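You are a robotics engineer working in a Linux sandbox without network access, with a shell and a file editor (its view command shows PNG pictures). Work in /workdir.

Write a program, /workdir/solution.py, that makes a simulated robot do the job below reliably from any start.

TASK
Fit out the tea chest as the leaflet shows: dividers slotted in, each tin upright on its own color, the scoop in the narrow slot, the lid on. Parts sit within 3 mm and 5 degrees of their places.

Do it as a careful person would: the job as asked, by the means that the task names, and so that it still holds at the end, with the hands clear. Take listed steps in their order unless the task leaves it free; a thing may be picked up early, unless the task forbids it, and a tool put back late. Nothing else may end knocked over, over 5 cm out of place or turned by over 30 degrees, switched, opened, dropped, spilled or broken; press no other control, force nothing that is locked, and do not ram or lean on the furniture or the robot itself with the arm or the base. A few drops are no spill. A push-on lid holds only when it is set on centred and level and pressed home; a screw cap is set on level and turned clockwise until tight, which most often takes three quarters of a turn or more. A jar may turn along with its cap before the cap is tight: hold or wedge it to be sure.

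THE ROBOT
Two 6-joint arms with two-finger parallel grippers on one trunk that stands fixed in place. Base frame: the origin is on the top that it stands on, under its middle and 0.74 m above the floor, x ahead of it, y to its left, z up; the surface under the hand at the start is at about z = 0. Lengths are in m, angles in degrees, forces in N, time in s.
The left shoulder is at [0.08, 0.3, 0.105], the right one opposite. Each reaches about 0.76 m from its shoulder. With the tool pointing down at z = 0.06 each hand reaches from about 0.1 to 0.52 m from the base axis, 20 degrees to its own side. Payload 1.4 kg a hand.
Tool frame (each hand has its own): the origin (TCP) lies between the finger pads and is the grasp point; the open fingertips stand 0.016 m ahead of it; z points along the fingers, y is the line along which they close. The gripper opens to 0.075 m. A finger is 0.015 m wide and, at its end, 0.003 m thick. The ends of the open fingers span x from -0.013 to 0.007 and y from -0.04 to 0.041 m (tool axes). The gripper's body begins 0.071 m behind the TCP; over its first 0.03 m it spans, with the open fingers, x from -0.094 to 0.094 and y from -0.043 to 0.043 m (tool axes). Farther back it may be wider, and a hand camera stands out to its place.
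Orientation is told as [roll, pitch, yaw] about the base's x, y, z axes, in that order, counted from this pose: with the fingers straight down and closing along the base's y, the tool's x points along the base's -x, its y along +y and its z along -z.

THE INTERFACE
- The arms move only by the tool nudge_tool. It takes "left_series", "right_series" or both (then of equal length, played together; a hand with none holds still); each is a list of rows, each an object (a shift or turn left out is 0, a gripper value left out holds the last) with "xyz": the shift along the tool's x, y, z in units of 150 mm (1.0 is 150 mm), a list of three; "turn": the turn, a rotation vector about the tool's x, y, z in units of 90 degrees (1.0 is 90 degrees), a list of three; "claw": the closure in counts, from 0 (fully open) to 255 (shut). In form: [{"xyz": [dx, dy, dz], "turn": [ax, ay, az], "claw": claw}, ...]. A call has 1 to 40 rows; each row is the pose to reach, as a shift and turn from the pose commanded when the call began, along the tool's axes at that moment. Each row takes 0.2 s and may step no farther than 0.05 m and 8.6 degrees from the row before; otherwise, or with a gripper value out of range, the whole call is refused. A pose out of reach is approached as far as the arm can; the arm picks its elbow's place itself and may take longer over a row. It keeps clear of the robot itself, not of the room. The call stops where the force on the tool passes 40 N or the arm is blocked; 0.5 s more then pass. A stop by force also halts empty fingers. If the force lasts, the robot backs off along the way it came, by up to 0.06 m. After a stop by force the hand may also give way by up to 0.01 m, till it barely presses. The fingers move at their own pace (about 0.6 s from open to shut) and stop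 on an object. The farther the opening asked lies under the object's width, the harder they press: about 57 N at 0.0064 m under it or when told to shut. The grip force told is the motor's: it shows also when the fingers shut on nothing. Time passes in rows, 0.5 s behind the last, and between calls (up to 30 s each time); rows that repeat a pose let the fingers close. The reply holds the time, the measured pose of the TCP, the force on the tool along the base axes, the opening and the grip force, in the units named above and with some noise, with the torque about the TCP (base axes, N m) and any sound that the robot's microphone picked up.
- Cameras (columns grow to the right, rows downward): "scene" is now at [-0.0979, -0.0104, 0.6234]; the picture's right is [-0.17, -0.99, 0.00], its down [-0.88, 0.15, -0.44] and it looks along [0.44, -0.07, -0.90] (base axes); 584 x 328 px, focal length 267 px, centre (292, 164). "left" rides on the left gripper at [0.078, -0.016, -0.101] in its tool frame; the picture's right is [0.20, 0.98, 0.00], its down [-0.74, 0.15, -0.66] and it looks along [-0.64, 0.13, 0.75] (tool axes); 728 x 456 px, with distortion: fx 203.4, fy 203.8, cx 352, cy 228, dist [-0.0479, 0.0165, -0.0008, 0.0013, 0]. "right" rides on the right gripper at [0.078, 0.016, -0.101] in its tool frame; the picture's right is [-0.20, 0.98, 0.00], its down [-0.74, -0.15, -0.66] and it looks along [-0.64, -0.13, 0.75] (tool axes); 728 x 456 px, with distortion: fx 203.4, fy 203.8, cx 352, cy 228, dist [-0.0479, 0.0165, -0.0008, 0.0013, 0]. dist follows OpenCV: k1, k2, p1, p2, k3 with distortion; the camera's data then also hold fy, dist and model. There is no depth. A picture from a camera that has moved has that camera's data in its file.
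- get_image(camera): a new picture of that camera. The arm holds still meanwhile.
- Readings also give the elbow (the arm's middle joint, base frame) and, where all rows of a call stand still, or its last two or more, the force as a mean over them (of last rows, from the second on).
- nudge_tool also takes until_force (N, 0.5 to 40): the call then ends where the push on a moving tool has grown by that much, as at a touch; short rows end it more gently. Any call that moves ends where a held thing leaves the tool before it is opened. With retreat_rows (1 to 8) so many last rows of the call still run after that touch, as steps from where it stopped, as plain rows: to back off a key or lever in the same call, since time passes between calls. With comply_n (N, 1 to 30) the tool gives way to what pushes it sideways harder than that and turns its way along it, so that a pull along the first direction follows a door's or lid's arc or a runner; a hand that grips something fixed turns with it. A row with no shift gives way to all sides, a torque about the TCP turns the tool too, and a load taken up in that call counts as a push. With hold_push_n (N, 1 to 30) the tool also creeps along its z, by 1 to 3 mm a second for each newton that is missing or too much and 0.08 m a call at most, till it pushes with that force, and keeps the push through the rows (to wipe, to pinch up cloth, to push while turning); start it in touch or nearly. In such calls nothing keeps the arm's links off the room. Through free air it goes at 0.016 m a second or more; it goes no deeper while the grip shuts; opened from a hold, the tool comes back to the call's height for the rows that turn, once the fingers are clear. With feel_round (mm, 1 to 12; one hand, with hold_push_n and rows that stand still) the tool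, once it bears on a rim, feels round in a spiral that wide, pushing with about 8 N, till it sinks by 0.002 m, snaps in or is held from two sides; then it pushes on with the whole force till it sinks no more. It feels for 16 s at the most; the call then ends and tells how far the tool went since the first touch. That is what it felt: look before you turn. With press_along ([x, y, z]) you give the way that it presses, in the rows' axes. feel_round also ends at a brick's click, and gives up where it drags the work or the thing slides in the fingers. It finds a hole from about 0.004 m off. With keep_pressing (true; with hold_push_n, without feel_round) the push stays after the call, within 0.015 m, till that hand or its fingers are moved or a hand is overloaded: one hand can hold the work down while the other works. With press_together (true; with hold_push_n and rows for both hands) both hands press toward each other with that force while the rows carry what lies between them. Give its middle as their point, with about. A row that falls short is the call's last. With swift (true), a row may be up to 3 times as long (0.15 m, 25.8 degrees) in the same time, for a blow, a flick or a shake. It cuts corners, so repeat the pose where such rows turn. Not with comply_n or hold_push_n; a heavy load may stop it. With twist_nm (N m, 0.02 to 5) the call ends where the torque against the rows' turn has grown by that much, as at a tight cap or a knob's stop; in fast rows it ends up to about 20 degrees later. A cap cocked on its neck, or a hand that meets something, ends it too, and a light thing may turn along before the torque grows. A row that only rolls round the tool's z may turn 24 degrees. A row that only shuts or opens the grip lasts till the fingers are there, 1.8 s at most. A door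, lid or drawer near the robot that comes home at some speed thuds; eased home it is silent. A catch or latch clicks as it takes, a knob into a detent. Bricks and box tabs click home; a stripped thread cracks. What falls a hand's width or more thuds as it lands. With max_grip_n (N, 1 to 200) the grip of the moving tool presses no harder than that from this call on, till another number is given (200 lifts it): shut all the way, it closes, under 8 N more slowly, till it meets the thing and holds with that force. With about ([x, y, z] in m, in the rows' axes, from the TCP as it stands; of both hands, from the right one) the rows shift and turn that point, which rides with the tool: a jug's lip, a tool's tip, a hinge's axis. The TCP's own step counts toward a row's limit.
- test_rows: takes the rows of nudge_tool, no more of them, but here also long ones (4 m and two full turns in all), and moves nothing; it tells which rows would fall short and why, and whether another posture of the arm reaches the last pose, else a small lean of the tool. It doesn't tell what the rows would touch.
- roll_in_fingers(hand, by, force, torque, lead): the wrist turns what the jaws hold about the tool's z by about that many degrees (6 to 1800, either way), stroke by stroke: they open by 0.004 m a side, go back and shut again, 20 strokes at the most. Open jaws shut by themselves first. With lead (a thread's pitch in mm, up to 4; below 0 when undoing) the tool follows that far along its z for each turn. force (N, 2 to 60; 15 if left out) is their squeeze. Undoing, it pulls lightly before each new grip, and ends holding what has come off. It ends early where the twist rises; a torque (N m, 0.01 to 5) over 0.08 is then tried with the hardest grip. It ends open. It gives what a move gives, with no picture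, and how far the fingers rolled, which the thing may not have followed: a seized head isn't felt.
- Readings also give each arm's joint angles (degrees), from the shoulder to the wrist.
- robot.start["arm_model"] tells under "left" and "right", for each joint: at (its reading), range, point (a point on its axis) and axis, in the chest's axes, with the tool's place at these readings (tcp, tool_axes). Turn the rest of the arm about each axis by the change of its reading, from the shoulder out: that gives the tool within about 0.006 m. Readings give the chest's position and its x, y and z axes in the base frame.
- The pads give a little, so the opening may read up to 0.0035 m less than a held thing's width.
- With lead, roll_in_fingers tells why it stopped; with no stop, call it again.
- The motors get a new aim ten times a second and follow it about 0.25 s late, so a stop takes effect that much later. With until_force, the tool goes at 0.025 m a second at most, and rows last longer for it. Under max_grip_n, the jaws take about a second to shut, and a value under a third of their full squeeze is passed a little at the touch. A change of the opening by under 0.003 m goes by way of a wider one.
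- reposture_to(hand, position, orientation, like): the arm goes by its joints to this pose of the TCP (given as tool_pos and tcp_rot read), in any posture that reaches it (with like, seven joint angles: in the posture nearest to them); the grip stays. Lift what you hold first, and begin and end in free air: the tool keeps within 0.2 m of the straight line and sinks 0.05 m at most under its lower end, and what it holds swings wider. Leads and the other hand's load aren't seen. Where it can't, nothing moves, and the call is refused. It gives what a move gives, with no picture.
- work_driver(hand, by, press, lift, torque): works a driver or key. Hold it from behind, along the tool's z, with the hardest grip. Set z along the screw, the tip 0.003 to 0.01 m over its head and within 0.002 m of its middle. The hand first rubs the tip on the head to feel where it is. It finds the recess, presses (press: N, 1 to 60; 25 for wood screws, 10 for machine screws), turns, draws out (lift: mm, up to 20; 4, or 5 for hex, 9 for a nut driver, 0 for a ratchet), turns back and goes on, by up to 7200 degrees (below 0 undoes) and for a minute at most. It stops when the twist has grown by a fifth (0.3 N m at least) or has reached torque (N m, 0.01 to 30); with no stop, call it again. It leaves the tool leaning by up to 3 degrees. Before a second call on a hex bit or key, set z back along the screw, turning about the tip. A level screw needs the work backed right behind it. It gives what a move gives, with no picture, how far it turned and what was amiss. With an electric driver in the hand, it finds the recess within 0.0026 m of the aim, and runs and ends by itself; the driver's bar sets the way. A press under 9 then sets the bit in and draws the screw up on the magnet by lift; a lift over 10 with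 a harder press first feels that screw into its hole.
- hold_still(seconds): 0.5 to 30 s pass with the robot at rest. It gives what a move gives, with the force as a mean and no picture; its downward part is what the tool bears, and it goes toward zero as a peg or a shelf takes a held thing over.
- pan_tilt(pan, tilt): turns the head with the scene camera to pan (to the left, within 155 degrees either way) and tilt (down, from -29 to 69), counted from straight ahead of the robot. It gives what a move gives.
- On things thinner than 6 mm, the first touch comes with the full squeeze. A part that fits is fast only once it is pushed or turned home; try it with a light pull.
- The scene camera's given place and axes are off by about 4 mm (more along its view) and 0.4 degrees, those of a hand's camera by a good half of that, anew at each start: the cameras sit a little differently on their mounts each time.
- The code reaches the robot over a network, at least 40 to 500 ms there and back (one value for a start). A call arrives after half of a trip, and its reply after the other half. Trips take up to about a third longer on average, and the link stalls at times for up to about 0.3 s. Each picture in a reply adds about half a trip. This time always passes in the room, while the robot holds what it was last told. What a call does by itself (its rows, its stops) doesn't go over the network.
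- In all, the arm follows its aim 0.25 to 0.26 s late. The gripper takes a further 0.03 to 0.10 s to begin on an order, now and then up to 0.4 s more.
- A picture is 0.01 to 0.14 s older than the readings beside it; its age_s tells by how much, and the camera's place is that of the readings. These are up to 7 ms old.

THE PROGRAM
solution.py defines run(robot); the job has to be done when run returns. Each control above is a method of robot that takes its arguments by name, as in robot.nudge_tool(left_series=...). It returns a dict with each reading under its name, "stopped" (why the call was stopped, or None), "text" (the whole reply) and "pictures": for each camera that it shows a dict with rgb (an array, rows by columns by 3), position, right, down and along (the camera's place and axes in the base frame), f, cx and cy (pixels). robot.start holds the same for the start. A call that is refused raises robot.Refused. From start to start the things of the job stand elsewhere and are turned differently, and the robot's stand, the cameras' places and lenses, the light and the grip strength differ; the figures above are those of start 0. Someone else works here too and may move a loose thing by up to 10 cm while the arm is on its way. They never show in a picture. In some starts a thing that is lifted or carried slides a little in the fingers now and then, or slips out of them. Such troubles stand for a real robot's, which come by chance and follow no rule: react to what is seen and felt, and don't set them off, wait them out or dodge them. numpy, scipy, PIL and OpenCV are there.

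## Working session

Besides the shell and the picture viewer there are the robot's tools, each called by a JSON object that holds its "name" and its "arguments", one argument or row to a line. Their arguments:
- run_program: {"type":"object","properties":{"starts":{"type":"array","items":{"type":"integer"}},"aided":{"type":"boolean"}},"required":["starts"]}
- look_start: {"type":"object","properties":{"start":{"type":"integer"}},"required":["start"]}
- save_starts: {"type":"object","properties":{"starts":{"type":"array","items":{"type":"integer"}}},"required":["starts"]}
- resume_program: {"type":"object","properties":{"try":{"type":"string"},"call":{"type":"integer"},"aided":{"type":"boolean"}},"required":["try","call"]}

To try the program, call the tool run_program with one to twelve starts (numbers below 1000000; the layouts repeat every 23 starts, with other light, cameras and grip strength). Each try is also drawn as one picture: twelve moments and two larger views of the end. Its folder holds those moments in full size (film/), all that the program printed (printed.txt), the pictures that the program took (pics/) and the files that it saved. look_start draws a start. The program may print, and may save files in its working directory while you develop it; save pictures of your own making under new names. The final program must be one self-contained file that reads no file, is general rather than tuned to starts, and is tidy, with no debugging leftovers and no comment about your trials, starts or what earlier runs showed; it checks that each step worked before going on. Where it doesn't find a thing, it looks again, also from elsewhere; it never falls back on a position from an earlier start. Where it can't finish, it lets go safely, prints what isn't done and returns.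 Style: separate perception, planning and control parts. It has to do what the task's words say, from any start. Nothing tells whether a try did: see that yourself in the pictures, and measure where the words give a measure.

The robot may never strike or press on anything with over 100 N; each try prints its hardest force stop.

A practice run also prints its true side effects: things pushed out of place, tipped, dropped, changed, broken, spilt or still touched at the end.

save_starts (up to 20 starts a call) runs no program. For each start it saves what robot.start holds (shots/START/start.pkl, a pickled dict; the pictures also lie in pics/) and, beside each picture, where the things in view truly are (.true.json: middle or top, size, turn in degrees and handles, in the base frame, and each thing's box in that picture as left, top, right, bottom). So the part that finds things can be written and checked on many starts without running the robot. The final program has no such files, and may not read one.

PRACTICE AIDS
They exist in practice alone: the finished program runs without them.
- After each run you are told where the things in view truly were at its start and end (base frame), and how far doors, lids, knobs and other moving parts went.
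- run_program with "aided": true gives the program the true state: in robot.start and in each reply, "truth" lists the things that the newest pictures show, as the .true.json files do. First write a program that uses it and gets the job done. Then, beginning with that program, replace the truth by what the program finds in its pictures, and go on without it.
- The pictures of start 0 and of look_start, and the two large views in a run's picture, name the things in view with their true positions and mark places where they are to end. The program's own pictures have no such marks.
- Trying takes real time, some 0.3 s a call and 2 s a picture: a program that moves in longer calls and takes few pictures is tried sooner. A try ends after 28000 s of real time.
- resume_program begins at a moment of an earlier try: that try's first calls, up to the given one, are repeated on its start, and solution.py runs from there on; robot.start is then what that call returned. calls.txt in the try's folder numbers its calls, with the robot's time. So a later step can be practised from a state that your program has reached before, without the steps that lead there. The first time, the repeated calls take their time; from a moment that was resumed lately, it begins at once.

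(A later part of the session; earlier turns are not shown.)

```bash
cd /workdir/runs; awk '/== first/{exit} {print}' 043_start182/trace.txt | tail -62 | cut -c1-190
```

```text
    [091] chest r0 sup 0.89 n 707 d [ 1.1 -2.5  1.5] [-0.2 -0.2  0.3]
   END REV 23 pitch -20.1
    [093] held 0.85 n 69 | 0.86 n 70 [ 0.  0. -0.] [0. 0. 0.] | 0.86 n 70 [ 0.  0. -0.] [0. 0. 0.]
    [093] chest r0 sup 0.87 n 733 d [0.6 0.1 0.5] [ 0.3 -0.3  0.1]
   line [7.42 0.37 8.12] [-0.08 -6.17  0.1 ] top 17.4 chest [224.9 125. ] -146.6
    [095] held 0.87 n 72 | 0.88 n 73 [0. 0. 0.] [0. 0. 0.] | 0.88 n 73 [0.1 0.  0.1] [0.  0.1 0. ]
    [095] chest r0 sup 0.86 n 708 d [-1.6  2.4 -0.9] [ 0.5 -0.3 -0.7]
   ends [-1.7  0.7 -4.2] [-0.5 -1.7 15.9] roll 0.2 chest [226.4 124.8]
    [097] held 0.72 n 62 | 0.86 n 67 [-0.1  0.   0.1] [0.  0.9 0. ] | 0.86 n 67 [-0.1  0.   0.1] [0.  0.8 0. ]
    [097] chest r0 sup 0.91 n 715 d [-1.4  0.5  0.4] [-0.2 -0.1 -0. ]
   ends [-1.1  0.4 -9.9] [-1.  -0.6 -5.6] roll -0.0 chest [227.2 125. ]
RESULT long  1 + REV chest 1.9 0.5
    [099] held 0.73 n 64 | 0.86 n 69 [ 0.  0. -0.] [0.  0.9 0. ] | 0.86 n 69 [-0.  0. -0.] [0.  0.9 0. ]
    [099] chest r0 sup 0.89 n 713 d [ 0.6 -1.8  1.6] [-0.4 -0.2  0.2]
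   END REV 22 pitch -20.1
    [101] held 0.72 n 62 | 0.81 n 65 [ 0.   0.  -0.1] [0. 1. 0.] | 0.81 n 65 [-0.1  0.  -0.2] [0.  0.9 0. ]
    [101] chest r0 sup 0.87 n 742 d [0.2 0.3 0.1] [ 0.2 -0.3  0.1]
   line [8.58 0.84 8.67] [-0.04 -6.53  0.3 ] top 18.5 chest [226.4 125.6] -146.8
    [103] held 0.78 n 67 | 0.86 n 69 [ 0.   0.  -0.1] [0. 1. 0.] | 0.86 n 69 [-0.2  0.  -0.4] [0.  0.7 0. ]
    [103] chest r0 sup 0.88 n 741 d [ 0.3 -0.2  0.2] [ 0.1 -0.2 -0. ]
   line [7.46 0.06 7.76] [ 0.05 -6.33 -0.  ] top 17.2 chest [226.1 125.8] -146.9
    [105] held 0.79 n 69 | 0.86 n 69 [-0.  0.  0.] [0.  0.9 0. ] | 0.86 n 69 [-0.  0.  0.] [0.  0.9 0. ]
    [105] chest r0 sup 0.87 n 712 d [-1.9  2.2  0.1] [ 0.1 -0.2 -0.2]
   ends [-1.9  0.5 -8.6] [-0.6  1.5 12.5] roll 0.1 chest [228.1 125.7]
    [107] held 0.71 n 61 | 0.83 n 67 [0.1 0.  0. ] [0.  1.3 0. ] | 0.79 n 67 [ 1.5  0.  -0.2] [0.  1.6 0. ]
    [107] chest r0 sup 0.91 n 717 d [-0.3  0.2  1. ] [-0.4 -0.1  0.2]
   ends [-0.7 -0.1 -5.1] [-0.6  3.1 -2.1] roll -0.4 chest [228.4 125.7]
RESULT long  0 + REV chest 1.8 0.0
    [109] held 0.12 n 10 | 0.82 n 56 [ 0.2 -0.  -0.7] [-0.  12.4  0. ] | 0.84 n 55 [-2.3  0.  -0.1] [ 0. 12.  0.]
     MOVED 1
    [109] chest r0 sup 0.91 n 653 d [ 2.7 -1.7 -0.4] [-0.3 -0.4  0.3]
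   sink 12 [ 6.14 -1.87  8.6 ] [ -1.11 -12.38  -0.6 ] top 27.1 chest [226.3 126.1] -146.7
    [111] held 0.10 n 6 | 0.76 n 47 [-0.3 -0.   0. ] [0.  3.4 0. ] | 0.74 n 45 [-1.5  0.  -0.5] [0.  2.5 0. ]
     MOVED 1
    [111] chest r0 sup 0.94 n 653 d [-1.1 -2.5  3.4] [-1.  -0.1  0.2]
   END REV 45 pitch -35.9
    [113] held 0.73 n 45 | 0.75 n 46 [-0.1  0.   0. ] [ 0. -0.  0.] | 0.74 n 45 [-0.6  0.  -0.2] [ 0.  -0.4  0. ]
    [113] chest r0 sup 0.88 n 648 d [ 0.5 -0.2  0.8] [-0.3 -0.5 -0.1]
   line [9.01 0.47 7.09] [ 0.37 -6.24  0.33] top 16.5 chest [229.  126.1] -146.5
    [115] held 0.70 n 43 | 0.70 n 43 [-0.1 -0.  -0. ] [ 0. -0. -0.] | 0.70 n 43 [-0.4  0.  -0.2] [-0.  -0.3 -0. ]
    [115] chest r0 sup 0.88 n 651 d [0.2 0.3 1. ] [-0.3 -0.4 -0. ]
   line [9.02 0.35 8.39] [ 0.15 -6.28  0.13] top 17.8 chest [229.7 125.7] -146.6
    [117] held 0.72 n 44 | 0.72 n 44 [-0.2 -0.  -0.1] [ 0.  -0.1  0. ] | 0.68 n 41 [-0.9  0.  -0.6] [ 0.  -0.7  0. ]
    [117] chest r0 sup 0.90 n 656 d [ 0.5 -0.6  0.7] [-0.2 -0.4  0.1]
   line [7.11 0.78 9.29] [ 0.22 -6.09  0.17] top 18.4 chest [229.8 125.9] -146.6
    [119] held 0.65 n 40 | 0.69 n 42 [-0.  -0.  -0.2] [-0.   0.1 -0. ] | 0.71 n 43 [-1.2 -0.   0.2] [-0.  -0.2 -0. ]
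    [119] chest r0 sup 0.93 n 641 d [-0.8  0.6  1. ] [-0.1 -0.3 -0.3]
   ends [-0.9 -0.2 -6.4] [ 0.4 -1.6 14.6] roll 0.2 chest [230.8 125.8]
    [121] held 0.44 n 27 | 0.71 n 43 [-0.2  0.  -0.1] [0.  0.7 0. ] | 0.76 n 45 [-0.9  0.  -0.3] [0.  0.3 0. ]
     MOVED 1
    [121] chest r0 sup 0.93 n 649 d [0.1 0.3 2.2] [-0.4 -0.4 -0. ]
   ends [-0.  -0.1 -9.1] [ 0.1 -0.5 -3.5] roll 0.2 chest [231.9 125. ]
RESULT long  1 + REV chest 3.6 0.5
    [123] held 0.78 n 40 | 0.81 n 41 [-0.1 -0.  -0.1] [ 0. -0. -0.] | 0.77 n 40 [-0.5 -0.  -0.3] [ 0.  -0.3 -0. ]
    [123] chest r0 sup 0.90 n 639 d [ 2.5 -0.7  1.5] [-0.4 -0.5  0.2]
   sink 12 [ 0.7   0.36 -0.12] [ 0.02 -0.59  0.07] top 0.8 chest [231.3 124.5] -146.8
    [125] held 0.68 n 32 | 0.69 n 32 [-0.1 -0.  -0.3] [ 0.  -0.1 -0. ] | 0.69 n 32 [-0.3  0.  -0.7] [ 0.  -0.4  0. ]
    [125] chest r0 sup 0.86 n 564 d [ 1.  -0.2  1.1] [-0.2 -0.5  0.1]
   sink 2 [ 0.75 -0.05 -0.67] [ 0.04 -0.14  0.08] top -0.5 chest [231.7 124.5] -146.9
    [129] chest r0 sup 0.87 n 949 d [-1.  -1.3  1.8] [-0.2 -0.3  0.1]
    [129] long divider within sup 0.67 n 196 [ 0.74 -0.22  0.02] [-0.2 -0.   0.1]
  PLACED [ 0.74 -0.22  0.02] [-0.18 -0.    0.06]
```

```bash
cd /workdir; wc -l src/*.py; cat solution.py | head -30; ls runs | tail -5; cp -r src /tmp/src_bak11
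```

```text
   108 src/0_head.py
   331 src/1_parts.py
   229 src/1b_things.py
   258 src/2_perception.py
   322 src/2b_eyes.py
   308 src/3_planning.py
   364 src/4_control.py
   308 src/5_job.py
  2228 total
import sys; sys.path.insert(0,'/workdir/dev')
import debug, exp_div
def run(robot): debug.go(robot, exp_div.main)
043_start171
043_start172
043_start177
043_start179
043_start182
```

```bash
cd /workdir; cat src/4_control.py
```

```text
# ======================================================================================
# Control
# ======================================================================================


class Setback(Exception):
    """A step didn't go as it should."""


class Lost(Setback):
    """A thing isn't where it was thought to be."""

    def __init__(self, thing):
        super().__init__(f"the {thing.name} isn't where it was")
        self.thing = thing


class BadGrip(Setback):
    """The part in the hand had better be taken anew."""


class Arm:
    """Moves one arm.  Its aim runs ahead of its readings by a lag, which friction causes."""

    FRICTION = np.radians([0.1, 0.25, 0.2, 0.33, 0.42, 0.46])
    SLACK = np.radians([0.9, 1.2, 1.0, 1.6, 1.6, 2.2])
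    STIFFNESS = np.array([80, 80, 80, 12, 10, 10])
    OPEN = 0.075

    def __init__(self, robot, side):
        self.robot, self.side, self.name = robot, side, "left" if side > 0 else "right"
        self.calibration = Calibration(side)
        self.nominal, self.linkage = self.calibration.nominal, self.calibration.linkage
        self.lag, self.heading = np.zeros(6), np.ones(6)
        self.part = self.held = None      # what it holds, and that part's pose in the tool frame
        self.survey = None      # readings, and the chest's pose in the tool frame at them
        self.note(robot.start)
        self.aim, self.aim_known = self.reading, False

    @property
    def joints(self):
        return self.calibration.joints(self.reading)

    @property
    def intended(self):
        """The pose that the present aim stands for."""
        return self.linkage.tool(self.calibration.joints(self.aim - self.lag))

    @property
    def tool(self):
        return self.linkage.tool(self.joints)

    @property
    def surveyed_chest(self):
        """Near the posture of the survey, this is exact with respect to the hand."""
        reading, in_tool = self.survey
        return self.linkage.tool(self.calibration.joints(reading)) @ in_tool

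    @property
    def load(self):
        """Points on what it holds, in the tool frame."""
        return None if self.part is None else self.part.outline(self.held)

    @property
    def is_empty(self):
        return self.part is None or self.width < self.part.width - 0.004

    def note(self, reply):
        rotation = Rotation.from_euler("xyz", reply[self.name + "_tcp_rot"], degrees=True).as_matrix()
        self.reading = self.nominal.posture(pose(rotation @ TOOL_DOWN, reply[self.name + "_tool_pos"]))
        self.width = reply[self.name + "_width"]

    def regain_aim(self):
        """Steps count from the arm's aim.  At first and after a stop, that is set in absolute terms."""
        if self.aim_known:
            return
        joints = self.nominal.raised(self.reading, 0.01)
        tool = self.nominal.tool(joints)
        angles = Rotation.from_matrix(tool[:3, :3] @ TOOL_DOWN).as_euler("xyz", degrees=True)
        try:
            self.note(self.robot.reposture_to(hand=self.name, position=tool[:3, 3].tolist(),
                                              orientation=angles.tolist()))
            self.aim = joints
        except self.robot.Refused:
            self.aim = self.reading
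        self.aim_known, self.lag = True, self.heading * self.FRICTION

    def send(self, aims, opening=None, **options):
        """Runs through aims for the joints, one a row."""
        for first in range(0, len(aims), 40):
            chunk = np.clip(aims[first:first + 40], self.nominal.limits[0] + DEG, self.nominal.limits[1] - DEG)
            print("   CLIPPED", np.degrees(np.abs(chunk - aims[first:first + 40]).max(0)).round(1)) if np.abs(chunk - aims[first:first + 40]).max() > 0.5 * DEG else None  #DBG
            steps = inverse(self.nominal.tool(self.aim)) @ self.nominal.tools(chunk)
            rows = [{"xyz": (step[:3, 3] / 0.15).tolist(), "turn": (turn_of(step) / (90 * DEG)).tolist()}
                    for step in steps]
            if opening is not None:
                rows[0]["claw"] = int(np.clip(round(255 * (1 - opening / self.OPEN)), 0, 255))
            try:
                reply = self.robot.nudge_tool(**{self.name + "_series": rows}, **options)
            except self.robot.Refused as refusal:
                raise Setback(f"a move of the {self.name} arm was refused: {refusal}") from refusal
            self.note(reply)
            self.aim = chunk[-1]
            if reply["stopped"] or "out of reach" in reply["text"]:
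                self.aim, self.aim_known, self.lag = self.reading, False, np.zeros(6)
                if not reply["stopped"]:
                    self.linkage.barred.append(self.joints)
                if "until_force" not in options or not reply["stopped"]:
                    raise Setback(f"the {self.name} arm was stopped: {reply['stopped'] or 'out of reach'}")
                print("   touch:", reply["stopped"])  #DBG
                break
        if self.part is not None and self.is_empty:
            raise Setback(f"the {self.part.name} slipped out")

    def aim_for(self, joints):
        return self.calibration.reading(joints) + self.lag

    def set_fingers(self, opening):
        self.send([self.aim] * 2, opening)

    def head(self, heading):
        """Shifts the lag of the joints that turn back, to help them over their friction."""
        self.lag = self.lag + (heading - self.heading) * self.FRICTION
        self.heading = heading

    def follow(self, path, opening=None):
        """Goes along postures in free air, and closes in on the last."""
        self.lag = self.heading * self.FRICTION
        self.close_in(self.linkage.tool(path[-1]), path[1:-1], opening, 0.75)

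    def close_in(self, goal, lead=(), opening=None, learning=0.4):
        """Comes down to a pose with each joint from the same side as before, so that friction
        and play leave the same error each time, and that error is allowed for."""
        self.regain_aim()
        joints = self.linkage.posture(goal)
        rise = self.linkage.raised(joints, 0.008) - joints
        self.head(np.where([0, 1, 1, 1, 0, 0] * rise > 0, -1, 1))
        aim, back = self.aim_for(joints), -self.heading * np.maximum(np.abs(rise), self.SLACK)
        rows = paced(self.linkage, [self.aim, *[self.aim_for(row) + back for row in lead], aim + back],
                     0.03 if self.part else 0.042)[1:]
        self.send([*rows, *[aim + share * back for share in (1, 0.5, 0.2, 0, 0, 0)]], opening)
        self.lag = self.lag + learning * (self.aim - self.reading - self.lag)

    def glide(self, *goals, stride=0.008, **options):
        """Goes straight from pose to pose."""
        aims = []
        for start, goal in zip((self.intended, *goals), goals):
            line = np.array([blend(start, goal, share) for share in np.linspace(0, 1, 9)])
            joints = paced(self.linkage, self.linkage.postures(line), stride)
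            for before, after in zip(joints, joints[1:]):
                self.head(np.where(np.abs(after - before) > 0.04 * DEG, np.sign(after - before), self.heading))
                aims.append(self.aim_for(after))
        self.send(aims + aims[-1:], **options)

    def weave(self, goals, pushes, point):
        """Runs through poses that go to and fro, which frees the joints of their lag.  At each, a
        point of the tool also pushes with a force on whatever holds it back."""
        self.lag, self.heading = np.zeros(6), np.zeros(6)
        aims = []
        for joints, push in zip(self.linkage.postures(np.array(goals)), pushes):
            places = spread_over(self.linkage.tools(joints + 1e-4 * np.eye(7, 6)), point[None])[:, 0]
            aims.append(self.aim_for(joints) + (places[:6] - places[6]) @ push / 1e-4 / self.STIFFNESS)
        self.send(aims)

    def rise(self, height):
        """Goes straight up, as far as the wrist lets it."""
        self.glide(self.linkage.tool(self.linkage.raised(self.joints, height)))


class Fitting:
    """Steers the part in a hand into its seat, by that hand's camera.  Heights count from the seat."""

    ATTEMPTS, HOVER = 5, 0.0012

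    def __init__(self, arm, eyes, chest, seat):
        self.arm, self.eyes, self.chest, self.seat, self.part = arm, eyes, chest, seat, arm.part
        self.seen = chest.pose
        outline = self.part.outline(upright())
        self.foot = outline[outline[:, 2] < 0.001]

    def check_grip(self):
        view = self.eyes.hand_view(self.arm)
        if not self.eyes.locate_held(self.arm, view):
            raise BadGrip(f"the {self.part.name} can't be seen in the fingers")
        return view

    def look(self):
        self.seen = self.eyes.locate(self.arm, self.check_grip(), self.chest)

    def glance(self):
        """Looks while the part is in the chest.  What is hidden then is taken to be as it was."""
        view = self.eyes.hand_view(self.arm)
        self.eyes.locate_held(self.arm, view)
        try:
            self.seen = self.eyes.locate(self.arm, view, self.chest, NEARBY)
        except Lost:
            self.seen = self.chest.pose
            print("   blind")  #DBG

    def report(self, tag, height):  #DBG
        e = inverse(self.seen @ shifted(self.seat, height * Z)) @ self.arm.tool @ self.arm.held  #DBG
        print("  ", tag, (e[:3, 3] * 1000).round(2), np.degrees(turn_of(e)).round(2), "top", round((self.errors()[:, 2].max() - height) * 1000, 1), "chest", (self.chest.pose[:2, 3] * 1000).round(1), round(yaw_of(self.chest.pose) / DEG, 1))  #DBG

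    def goal(self, height):
        return self.seen @ shifted(self.seat, height * Z) @ inverse(self.arm.held)

    def offset(self):
        """The part's pose, counted from its seat."""
        return inverse(self.seen @ self.seat) @ self.arm.tool @ self.arm.held

    def errors(self):
        """How far the points of the part's foot are from their places, along the part's axes."""
        return carry(self.offset(), self.foot) - self.foot

    def has_sunk(self, height):
        self.glance()
        self.report("sink %.0f" % (height * 1000), height)  #DBG
        return self.errors()[:, 2].max() < height + 0.004

    def line_up(self, goal):
        """Comes to a pose over the mouth; goal gives that pose by what was seen last."""
        for _ in range(5):
            self.arm.close_in(goal())
            self.look()
            self.report("line", self.part.depth + 0.006)  #DBG
            if stray(carry(self.arm.held, self.foot), self.arm.tool, goal()) < self.part.play:
                break

    def enter(self, attempt):
        self.line_up(lambda: self.goal(self.part.depth + 0.006))
        return self.sink(self.part.depth - 0.008, 0.002)

    def sink(self, height, stride=0.004):
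        self.arm.glide(self.goal(height), stride=stride, until_force=20)
        return self.has_sunk(height)

    def go_down(self):
        """Lowers the part to just above the floor, and shifts it to the middle of its seat.  It is let
        go there, as a last move down would take it off the middle again."""
        if not self.sink(self.HOVER):
            return False
        for _ in range(8):
            error = self.offset()[:3, 3] - self.HOVER * Z
            if np.linalg.norm(error[:2]) < 0.0012 and error[2] < 0.0012:
                break
            self.arm.glide(shifted(self.arm.intended, -0.7 * (self.seen @ self.seat)[:3, :3] @ error), stride=0.002)
            self.glance()
            self.report("centre", self.HOVER)  #DBG
        return True

    def lift_out(self):
        """Levels the part where it is, so that it can't jam, and draws it out."""
        self.arm.glide(self.goal(self.errors()[:, 2].max()), self.goal(self.part.depth + 0.016), stride=0.004)
        self.look()

    def insert(self):
        self.arm.close_in(self.goal(self.part.depth + 0.022))
        self.look()
        for attempt in range(self.ATTEMPTS):
            if self.enter(attempt) and self.go_down():
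                return
            self.lift_out()
        raise BadGrip(f"the {self.part.name} doesn't go in")


class DividerFitting(Fitting):
    """The joints stick and slip by more than the play of a groove, so the grooves have to guide.
    The near end dips into the chest and feels along the wall for its groove.  While it stays
    pressed in there, the far end comes down and wags till it drops into its own."""

    ATTEMPTS = 9
    DIP, LIFT, BACK, PUSH = 0.0075, 0.013, 0.007, 1.35
    WAGS = [(0.003, -0.004, 0.009), (0.002, -0.0065, 0.012), (0.003, -0.005, 0.007)]      # from, to, how wide

    way = upright()      # turns the near end of the divider to its x axis

    def slanted(self, near, far, along=0.0, across=0.0, wag=0.0):
        """The tool's pose with the divider's ends at two heights over the rim."""
        half = self.part.half_length
        slant = turn(wag / (2 * half) * Z) @ turn(np.arcsin((far - near) / (2 * half)) * Y)
        return (self.seen @ self.seat @ self.way @ pose(slant, [half + along, across, self.part.depth + near])
                @ upright(-half) @ self.way @ inverse(self.arm.held))

    def poised(self):
        return self.slanted(0.006, 0.024, -self.BACK)

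    def choose_ends(self, attempt):
        """The wrist yields best at the camera's side, so that end is mostly left to be the far one."""
        yaws = (np.pi, 0) if (self.arm.held[0, 0] > 0) == (attempt % 3 < 2) else (0, np.pi)
        for yaw in yaws:
            self.way = upright(yaw=yaw)
            if self.arm.linkage.leeway(self.arm.linkage.posture(self.poised())) > 2 * DEG:
                print("   END", "REV" if (self.arm.held @ self.way)[0, 0] < 0 else "cam", round(self.arm.linkage.leeway(self.arm.linkage.posture(self.poised())) / DEG), "pitch", round(np.arcsin(self.arm.held[0, 2]) / DEG, 1))  #DBG
                return
        raise BadGrip(f"the {self.part.name} can't be slanted over the chest")

    def feel(self, stages, cycles):
        """Weaves through stages: a share of the time, the first three arguments of slanted, the
        amplitudes of the other two, and the push toward the near end.  Tells how far both ends
        then are from their places at the rim."""
        shares = np.linspace(0, 1, 41)[1:]
        steps = np.column_stack([np.interp(shares, np.array(stages)[:, 0], column)
                                 for column in np.array(stages).T[1:]])
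        steps[:, 3:5] *= np.sin(2 * np.pi * cycles * shares)[:, None]
        ends = np.outer([1, -1], self.part.half_length * X)
        self.arm.weave([self.slanted(*step[:5]) for step in steps],
                       steps[:, 5:] * (self.seen @ self.seat @ self.way)[:3, 0],
                       carry(self.arm.held @ self.way, ends[0]))
        self.glance()
        print("   ends", *((carry(self.way @ self.offset() @ self.way, ends) - ends - self.part.depth * Z) * 1000).round(1), "roll", round(turn_of(self.offset())[0] / DEG, 1), "chest", (self.chest.pose[:2, 3] * 1000).round(1))  #DBG
        return carry(self.way @ self.offset() @ self.way, ends) - ends - self.part.depth * Z

    def enter(self, attempt):
        dip, lift, back, push = -self.DIP, self.LIFT, -self.BACK, self.PUSH
        self.choose_ends(attempt)
        self.line_up(self.poised)
        near, far = self.feel([(0.0, 0.006, 0.024, back, 0, 0, 0), (0.15, dip, lift, back, 0, 0, 0),
                               (0.33, dip, lift, 0, 0.004, 0, 0.4 * push), (0.8, dip, lift, 0, 0.01, 0, push),
                               (0.95, dip, lift, 0, 0, 0, push)], 4 * (-1) ** attempt)
        if abs(near[1]) > 0.002 or near[0] > 0.003 or near[2] > -0.003:
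            return False
        dip, sag = dip + 0.7 * (dip - near[2]), 0.7 * (lift - far[2])
        for high, low, wag in self.WAGS:
            near, far = self.feel([(0.0, dip, far[2] + sag, 0, 0, 0, push), (0.1, dip, high + sag, 0, 0, wag, push),
                                   (0.85, dip, low + sag, 0, 0, wag, push), (1.0, dip, low + sag, 0, 0, 0, push)],
                                  3 * (-1) ** attempt)
            if abs(near[1]) > 0.002 or far[2] < -0.002:
                break
        return max(near[2], far[2]) < -0.002

    def go_down(self):
        if not (self.sink(0.012) and self.sink(0.002)):
            return False
        self.arm.glide(shifted(self.arm.intended, -(self.offset()[2, 3] + 0.001) * Z), stride=0.002)
        return True


class LidFitting(Fitting):
    """The lid hides the chest from the hand's camera, so it is set on by touch: one corner dips
    outside the chest's lip and is drawn against it, and then the lid is laid flat."""

    CORNER = np.array([1, 1, 0]) / np.sqrt(2)

    def look(self):
        self.check_grip()
        self.seen = self.arm.surveyed_chest

    def dipped(self, height, outward, tilt):
        dip = pose(turn(tilt * DEG * np.cross(Z, self.CORNER)), self.seat[:3, 3] + height * Z + outward * self.CORNER)
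        return self.seen @ dip @ pose(self.seat[:3, :3]) @ inverse(self.arm.held)

    def insert(self):
        self.arm.close_in(self.goal(self.part.depth + 0.012))
        self.look()
        for _ in range(2):
            self.arm.close_in(self.dipped(0.02, 0.005, 3.3))
        self.look()
        self.report("hover", 0.02)  #DBG
        if self.offset()[2, 3] > 0.026:
            raise BadGrip("the lid doesn't go over the tins")
        for stage in ((0.0095, 0.005, 3.3), (0.0095, -0.005, 3.3), (0.002, -0.005, 0), (-0.003, -0.002, 0)):
            self.arm.glide(self.dipped(*stage), stride=0.002)
            self.report("stage", 0)  #DBG
```

```bash
cd /workdir; cat src/0_head.py src/5_job.py
```

```text
"""Fits out the tea chest: dividers, tins, scoop and lid, in the leaflet's order.

The scene camera finds the things roughly.  Every grasp and every fit is then steered by a hand
camera, which measures the part and the chest in the same picture, so that the errors of the
arm's readings drop out.  Poses are 4 x 4 matrices in the base frame; lengths are in metres.
"""
from collections import namedtuple
from functools import cached_property

import cv2
import numpy as np
from scipy.spatial.transform import Rotation

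# ======================================================================================
# Geometry
# ======================================================================================

X, Y, Z = np.eye(3)
DEG = np.pi / 180
TOOL_DOWN = np.diag([-1.0, 1.0, -1.0])


def pose(rotation=None, position=None):
    result = np.eye(4)
    if rotation is not None:
        result[:3, :3] = rotation
    if position is not None:
        result[:3, 3] = position
    return result


def turn(vector):
    """Rotation matrix of a rotation vector."""
    return Rotation.from_rotvec(vector).as_matrix()


def turn_of(frame):
    """Rotation vector of a pose."""
    return Rotation.from_matrix(frame[:3, :3]).as_rotvec()


def upright(x=0.0, y=0.0, z=0.0, yaw=0.0):
    c, s = np.cos(yaw), np.sin(yaw)
    return np.array([[c, -s, 0, x], [s, c, 0, y], [0, 0, 1, z], [0, 0, 0, 1.0]])


def yaw_of(frame):
    return np.arctan2(frame[1, 0], frame[0, 0])


def lean_of(frame):
    """Angle between a pose's z axis and the vertical."""
    return np.arccos(np.clip(frame[2, 2], -1, 1))


def inverse(frame):
    return pose(frame[:3, :3].T, -frame[:3, :3].T @ frame[:3, 3])


def carry(frame, points):
    """Points given in a frame, expressed in that frame's parent."""
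    return np.asarray(points) @ frame[:3, :3].T + frame[:3, 3]


def shifted(frame, offset):
    return pose(frame[:3, :3], frame[:3, 3] + offset)


def blend(start, end, share):
    """The pose that lies a share of the way from start to end."""
    rotation = start[:3, :3] @ turn(share * turn_of(inverse(start) @ end))
    return pose(rotation, start[:3, 3] + share * (end[:3, 3] - start[:3, 3]))


def gap_between(a, b):
    """Distance and angle between two poses."""
    return np.linalg.norm(a[:3, 3] - b[:3, 3]), np.linalg.norm(turn_of(inverse(a) @ b))


def stray(points, a, b):
    """How far apart sideways the points of a thing lie at two of its poses."""
    return np.linalg.norm((carry(a, points) - carry(b, points))[:, :2], axis=1).max()


def nearest_rotation(matrix):
    u, _, v = np.linalg.svd(matrix)
    return u @ v


def grid(xs, ys, zs):
    return np.stack(np.meshgrid(xs, ys, zs, indexing="ij"), -1).reshape(-1, 3).astype(float)


def circle(radius, z, count=48):
    angles = np.arange(count) * 2 * np.pi / count
    return np.stack([radius * np.cos(angles), radius * np.sin(angles), np.full(count, z)], 1)


def box(x0, x1, y0, y1, z0, z1):
    return np.sort([[x0, y0, z0], [x1, y1, z1]], 0)


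def corners(solid):
    return grid(*solid.T)


def ramp(values, low, high):
    return np.clip((values - low) / (high - low), 0, 1)

# ======================================================================================
# The job
# ======================================================================================

CARRY_HEIGHT = 0.085      # of a part's foot, when it comes over the chest
FITTINGS = {Divider: DividerFitting, Tin: Fitting, Scoop: Fitting, Lid: LidFitting}
LOOKOUTS = np.radians([[swing, shoulder, 80 - shoulder, 85, 0, 0]
                       for shoulder in (-10, 22) for swing in (70, 25, -20, -62)])


class Job:
    def __init__(self, robot):
        self.workplace = Workplace()
        self.chest = self.workplace.chest
        self.arms = {side: Arm(robot, side) for side in (1, -1)}
        self.eyes = Eyes(robot, self.arms, self.workplace)
        self.planner = Planner(self.workplace, {side: arm.linkage for side, arm in self.arms.items()},
                               self.eyes.is_bare)

    # ---- getting about

    def travel(self, arm, joints, opening=None):
        self.park(self.arms[-arm.side])
        self.go(arm, joints, opening)

    def go(self, arm, joints, opening=None):
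        arm.regain_aim()
        linkage, start, end = arm.linkage, arm.joints, joints
        lead, tail = [], []
        if start[0] * arm.side > 100 * DEG:
            start = linkage.aloft(end[0])
            lead = paced(linkage, [arm.joints, start], 0.012)
        if end[0] * arm.side > 100 * DEG:
            end = linkage.aloft(start[0])
            tail = paced(linkage, [end, joints], 0.012)
        path = self.planner.path(arm.side, start, end, max(arm.width, opening or 0), arm.load, arm.part)
        arm.follow([*lead, *path, *tail], opening)

    def park(self, arm):
        if np.abs(arm.joints - arm.linkage.parked).max() > 8 * DEG:
            self.go(arm, arm.linkage.parked)

    # ---- finding things

    def views(self):
        """Sets of pictures of the table: first the scene camera's, then one after another from the hands."""
        for arm in self.arms.values():
            self.park(arm)
        yield [self.eyes.scene_view(pan) for pan in (0, 25, -25)]
        for postures in (LOOKOUTS[:4], LOOKOUTS[4:]):
            for arm in self.arms.values():
                for joints in postures * [arm.side, 1, 1, 1, 1, 1]:
                    if arm.part is None and self.planner.is_clear(arm.side, joints, arm.width):
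                        self.travel(arm, joints)
                        view = self.eyes.hand_view(arm)
                        self.eyes.block_robot(view, arm)
                        yield [view]

    def find(self, things):
        """Looks for things from place after place, till it is sure of them all."""
        best = {thing: (0.7 * thing.sure, None) for thing in things}
        for number, views in enumerate(self.views()):
            if self.eyes.overview is None:
                self.eyes.find_leaflets(views[0])
            for thing in things:
                if thing.pose is None:
                    best[thing] = max(best[thing], *(self.eyes.best_sighting(view, thing) for view in views),
                                      key=lambda sighting: sighting[0])
                    if best[thing][0] > thing.sure:
                        thing.move_to(best[thing][1])
            if number == 0:
                self.eyes.keep_overview(views[0])
            print("  find", views[0].name, {t.name[:3]: round(best[t][0], 2) for t in things if t.pose is None or not number})  #DBG
            if all(thing.pose is not None for thing in things):
                break
        for thing in things:
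            thing.move_to(best[thing][1])
        if self.chest in things and self.chest.pose is not None:
            for arm in self.arms.values():
                arm.calibration.expect_chest(self.chest.pose, 0.012)

    def require(self, thing):
        if thing.pose is None:
            self.find([thing])
        if thing.pose is None:
            raise Setback(f"the {thing.name} can't be found")

    # ---- handling

    def look_at(self, arm, part, reaches=WIDELY):
        return self.eyes.locate_part(arm, self.eyes.hand_view(arm), part, reaches)[0]

    def approach(self, arm, part, tool):
        """Comes over a part with open fingers, and measures it and its neighbours."""
        self.travel(arm, arm.linkage.posture(shifted(tool, part.rise * Z)), self.planner.opening(part))
        view = self.eyes.hand_view(arm)
        self.eyes.locate_part(arm, view, part)
        self.eyes.check_neighbours(view, self.workplace.holder(part))

    def pick(self, arm, part, grip):
        holder, opening, goal = self.workplace.holder(part), self.planner.opening(part), part.pose @ grip
        for _ in range(3):
            arm.close_in(shifted(goal, 0.025 * Z))
            goal = self.look_at(arm, part) @ grip
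            if stray(finger_points(opening)[:16], arm.tool, goal) < 0.15 * (opening - part.width) + 0.0005:
                break
        arm.glide(goal)
        arm.set_fingers(0)
        if not part.width - 0.004 < arm.width < part.width + 0.003:
            raise Setback(f"the fingers missed the {part.name}")
        try:
            seen = self.look_at(arm, part, NEARBY)
            arm.held = inverse(arm.tool) @ seen
        except Lost:
            arm.held = inverse(grip)
        arm.part = part
        d = arm.held @ grip  #DBG
        print("  width", arm.width, "held vs plan", (d[:3, 3] * 1000).round(1), np.degrees(turn_of(d)).round(1), np.degrees(arm.joints).round())  #DBG
        try:
            arm.glide(shifted(arm.tool, part.rise * Z))
        finally:
            if not arm.is_empty:      # else it has sunk back to where it stood
                holder.contents.pop(part, None)
                part.offset = upright()

    def let_go(self, arm, opening, rise):
        arm.part = None
        arm.set_fingers(opening)
        arm.glide(shifted(arm.tool, rise * Z))

    def set_down(self, arm, part, tool):
        spot = stood_up(tool @ arm.held, 0)
        self.travel(arm, arm.linkage.posture(shifted(tool, part.rise * Z)))
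        self.eyes.locate_held(arm, self.eyes.hand_view(arm))
        arm.close_in(shifted(spot @ inverse(arm.held), 0.02 * Z))
        arm.glide(shifted(spot @ inverse(arm.held), -0.003 * Z), stride=0.005, until_force=20)
        part.pose, part.measured, part.relay_cost = spot, spot, 2 * part.relay_cost
        self.let_go(arm, part.opening, part.rise)

    def viewpoint(self, arm, tool):
        """A posture near a pose over the chest, from which the camera sees the tins past the lid."""
        options = []
        for offset in np.vstack([circle(radius, 0, 12) for radius in (0.11, 0.14, 0.18)]):
            joints = arm.linkage.raised(arm.linkage.posture(shifted(tool, offset)), 0)
            if self.planner.is_clear(arm.side, joints, arm.width, arm.load, arm.part):
                share = self.eyes.in_sight(arm, arm.linkage.tool(joints), self.chest)
                options.append((min(share, 0.6) - 2 * np.linalg.norm(offset), joints))
        print("  viewpoints", sorted(round(o[0], 2) for o in options)[-3:], len(options))  #DBG
        if not options:
            raise BadGrip("there is no room to look at the chest")
        return max(options, key=lambda option: option[0])[1]

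    def check_chest(self, arm, above):
        """Looks past the lid whether the chest still stands where the empty hand measured it."""
        tops = self.chest.landmarks.edges[:, :3]
        if arm.survey is None or stray(tops, arm.surveyed_chest, self.chest.pose) > 0.014:
            raise BadGrip("the chest has to be measured anew")
        self.travel(arm, self.viewpoint(arm, arm.linkage.tool(above)))
        fit = self.eyes.by_landmarks(self.eyes.hand_view(arm), self.chest, self.chest.pose)
        print("  check", round(fit.support, 2), fit.points, round(stray(tops, fit.pose, self.chest.pose), 4))  #DBG
        if fit.support < 0.55 or stray(tops, fit.pose, self.chest.pose) > 0.02:
            raise BadGrip("the chest has moved")

    def seat(self, arm, part):
        """Sets a part into the chest, unless the chest turns out to have moved too far for that."""
        tool = self.planner.seat_options(arm.side, part, inverse(arm.held)[None])[0].tool
        seat, joints = inverse(self.chest.pose) @ tool @ arm.held, arm.linkage.posture(tool)
        above = arm.linkage.raised(joints, CARRY_HEIGHT - seat[2, 3])
        print("  seat", np.degrees(joints).round())  #DBG
        if isinstance(part, Lid):
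            self.check_chest(arm, above)
        self.travel(arm, above)
        fitting = FITTINGS[type(part)](arm, self.eyes, self.chest, seat)
        fitting.look()
        distance, angle = gap_between(fitting.goal(0), tool)
        if distance > 0.02 or angle > 10 * DEG:
            return False
        fitting.insert()
        self.chest.contents[part] = seat
        self.chest.move_to(self.chest.pose)
        self.let_go(arm, self.planner.opening(part), 0.05)
        if isinstance(part, Lid):
            self.go(arm, arm.calibration.joints(arm.survey[0]))
        view = self.eyes.hand_view(arm)
        _, chest = self.eyes.locate_part(arm, view, part)
        if not isinstance(part, Lid):
            self.eyes.check_tins(view, chest)
        arm.survey = None
        part.tolerance += 0.0002      # so that it isn't set anew for ever
        print("  PLACED", (part.offset[:3, 3] * 1000).round(2), np.degrees(turn_of(part.offset)).round(2))  #DBG
        return self.sits_well(part)

    def sits_well(self, part):
        return part in self.chest.contents and part.is_home()

    def survey(self, arm, lid, grip):
        """Lets the empty hand measure the chest from where it will set the lid on."""
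        cost, tool = self.planner.seat_options(arm.side, lid, grip[None])[0]
        self.arms[-arm.side].survey = arm.survey = None
        if np.isfinite(cost):
            self.travel(arm, arm.linkage.raised(arm.linkage.posture(tool), lid.rise), lid.opening)
            seen = self.eyes.locate(arm, self.eyes.hand_view(arm), self.chest)
            arm.survey = arm.reading, inverse(arm.tool) @ seen

    def fetch(self, part):
        """Takes a part, unless it has moved too far for the plan.  Tells whether it turns out to
        sit in its place already."""
        self.require(self.workplace.holder(part))
        leg = self.planner.next_leg(part)
        arm, before, grip = self.arms[leg.side], part.pose, inverse(part.pose) @ leg.start
        if isinstance(part, Lid) and part not in self.chest.contents:
            self.survey(arm, part, grip)
        self.approach(arm, part, leg.start)
        print("  RECHECK", (part.offset[:3, 3] * 1000).round(2), np.degrees(turn_of(part.offset)).round(2)) if part in self.chest.contents else None  #DBG
        if self.sits_well(part):
            return True
        distance, angle = gap_between(before, part.pose)
        cost = self.planner.table_options(arm.side, part, part.pose, grip[None], (0,))[0].cost
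        if distance < 0.025 and angle < 15 * DEG and np.isfinite(cost):
            self.pick(arm, part, grip)
        return False

    def advance(self, part):
        """Takes the next step with a part, and tells whether it then sits in its place."""
        self.require(self.chest)
        arm = next((arm for arm in self.arms.values() if arm.part is part), None)
        if arm is None:
            return self.fetch(part)
        leg = self.planner.next_leg(part, arm.side, arm.held)
        if leg.end is None:
            return self.seat(arm, part)
        self.set_down(arm, part, leg.end)
        return False

    # ---- setbacks

    def forget(self, thing):
        """Gives up a thing's place.  For a part in the chest or the rest, theirs is doubted first."""
        holder = self.workplace.holder(thing)
        thing.refuted.append(thing.pose)
        if len(thing.refuted) < 3:
            holder.move_to(None)
        else:
            holder.contents.pop(thing, None)
            thing.move_to(None)

    def recover(self, unload):
        """Brings the hands up to a safe height, and if asked sets down what they hold."""
        for arm in self.arms.values():
            if arm.part is not None and arm.is_empty:
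                part, arm.part = arm.part, None
                if self.workplace.holder(part) is part:
                    part.pose = part.measured = stood_up(arm.tool @ arm.held, 0)
            if arm.tool[2, 3] < 0.12:
                if arm.part is None:
                    arm.set_fingers(min(arm.width + RELEASE, arm.OPEN))
                arm.rise(0.125 - arm.tool[2, 3])
            if unload and arm.part is not None:
                self.set_down(arm, arm.part, self.planner.resting_place(arm.side, arm.part, arm.held))

    def fit_in(self, part):
        setback = None
        for _ in range(20):
            try:
                if setback is not None:
                    self.recover(isinstance(setback, BadGrip))
                setback = None
                if self.advance(part):
                    return
            except Setback as error:
                setback = error
                print("  SETBACK", error)  #DBG
                if isinstance(error, Lost):
                    self.forget(error.thing)
        raise setback or Setback(f"the {part.name} doesn't sit in its place")

    def withdraw(self):
        """Sets down whatever the hands hold, and takes them clear of the table."""
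        for _ in range(3):
            try:
                self.recover(True)
                for arm in self.arms.values():
                    self.park(arm)
                return
            except Setback as error:
                print(f"While withdrawing, {error}.")

    def to_do(self):
        return [part for part in self.workplace.parts if not self.sits_well(part)]

    def run(self):
        workplace = self.workplace
        try:
            self.find([self.chest, workplace.lid, workplace.rest, *workplace.tins, workplace.scoop])
            for _ in range(3 * len(workplace.parts)):
                if self.to_do():
                    print("==", self.to_do()[0].name)  #DBG
                    self.fit_in(self.to_do()[0])
        except Setback as error:
            print(f"Stopped, as {error}.")
        self.withdraw()
        if self.to_do():
            print(f"Not in place: {', '.join(part.name for part in self.to_do())}.")


def run(robot):
    Job(robot).run()
```

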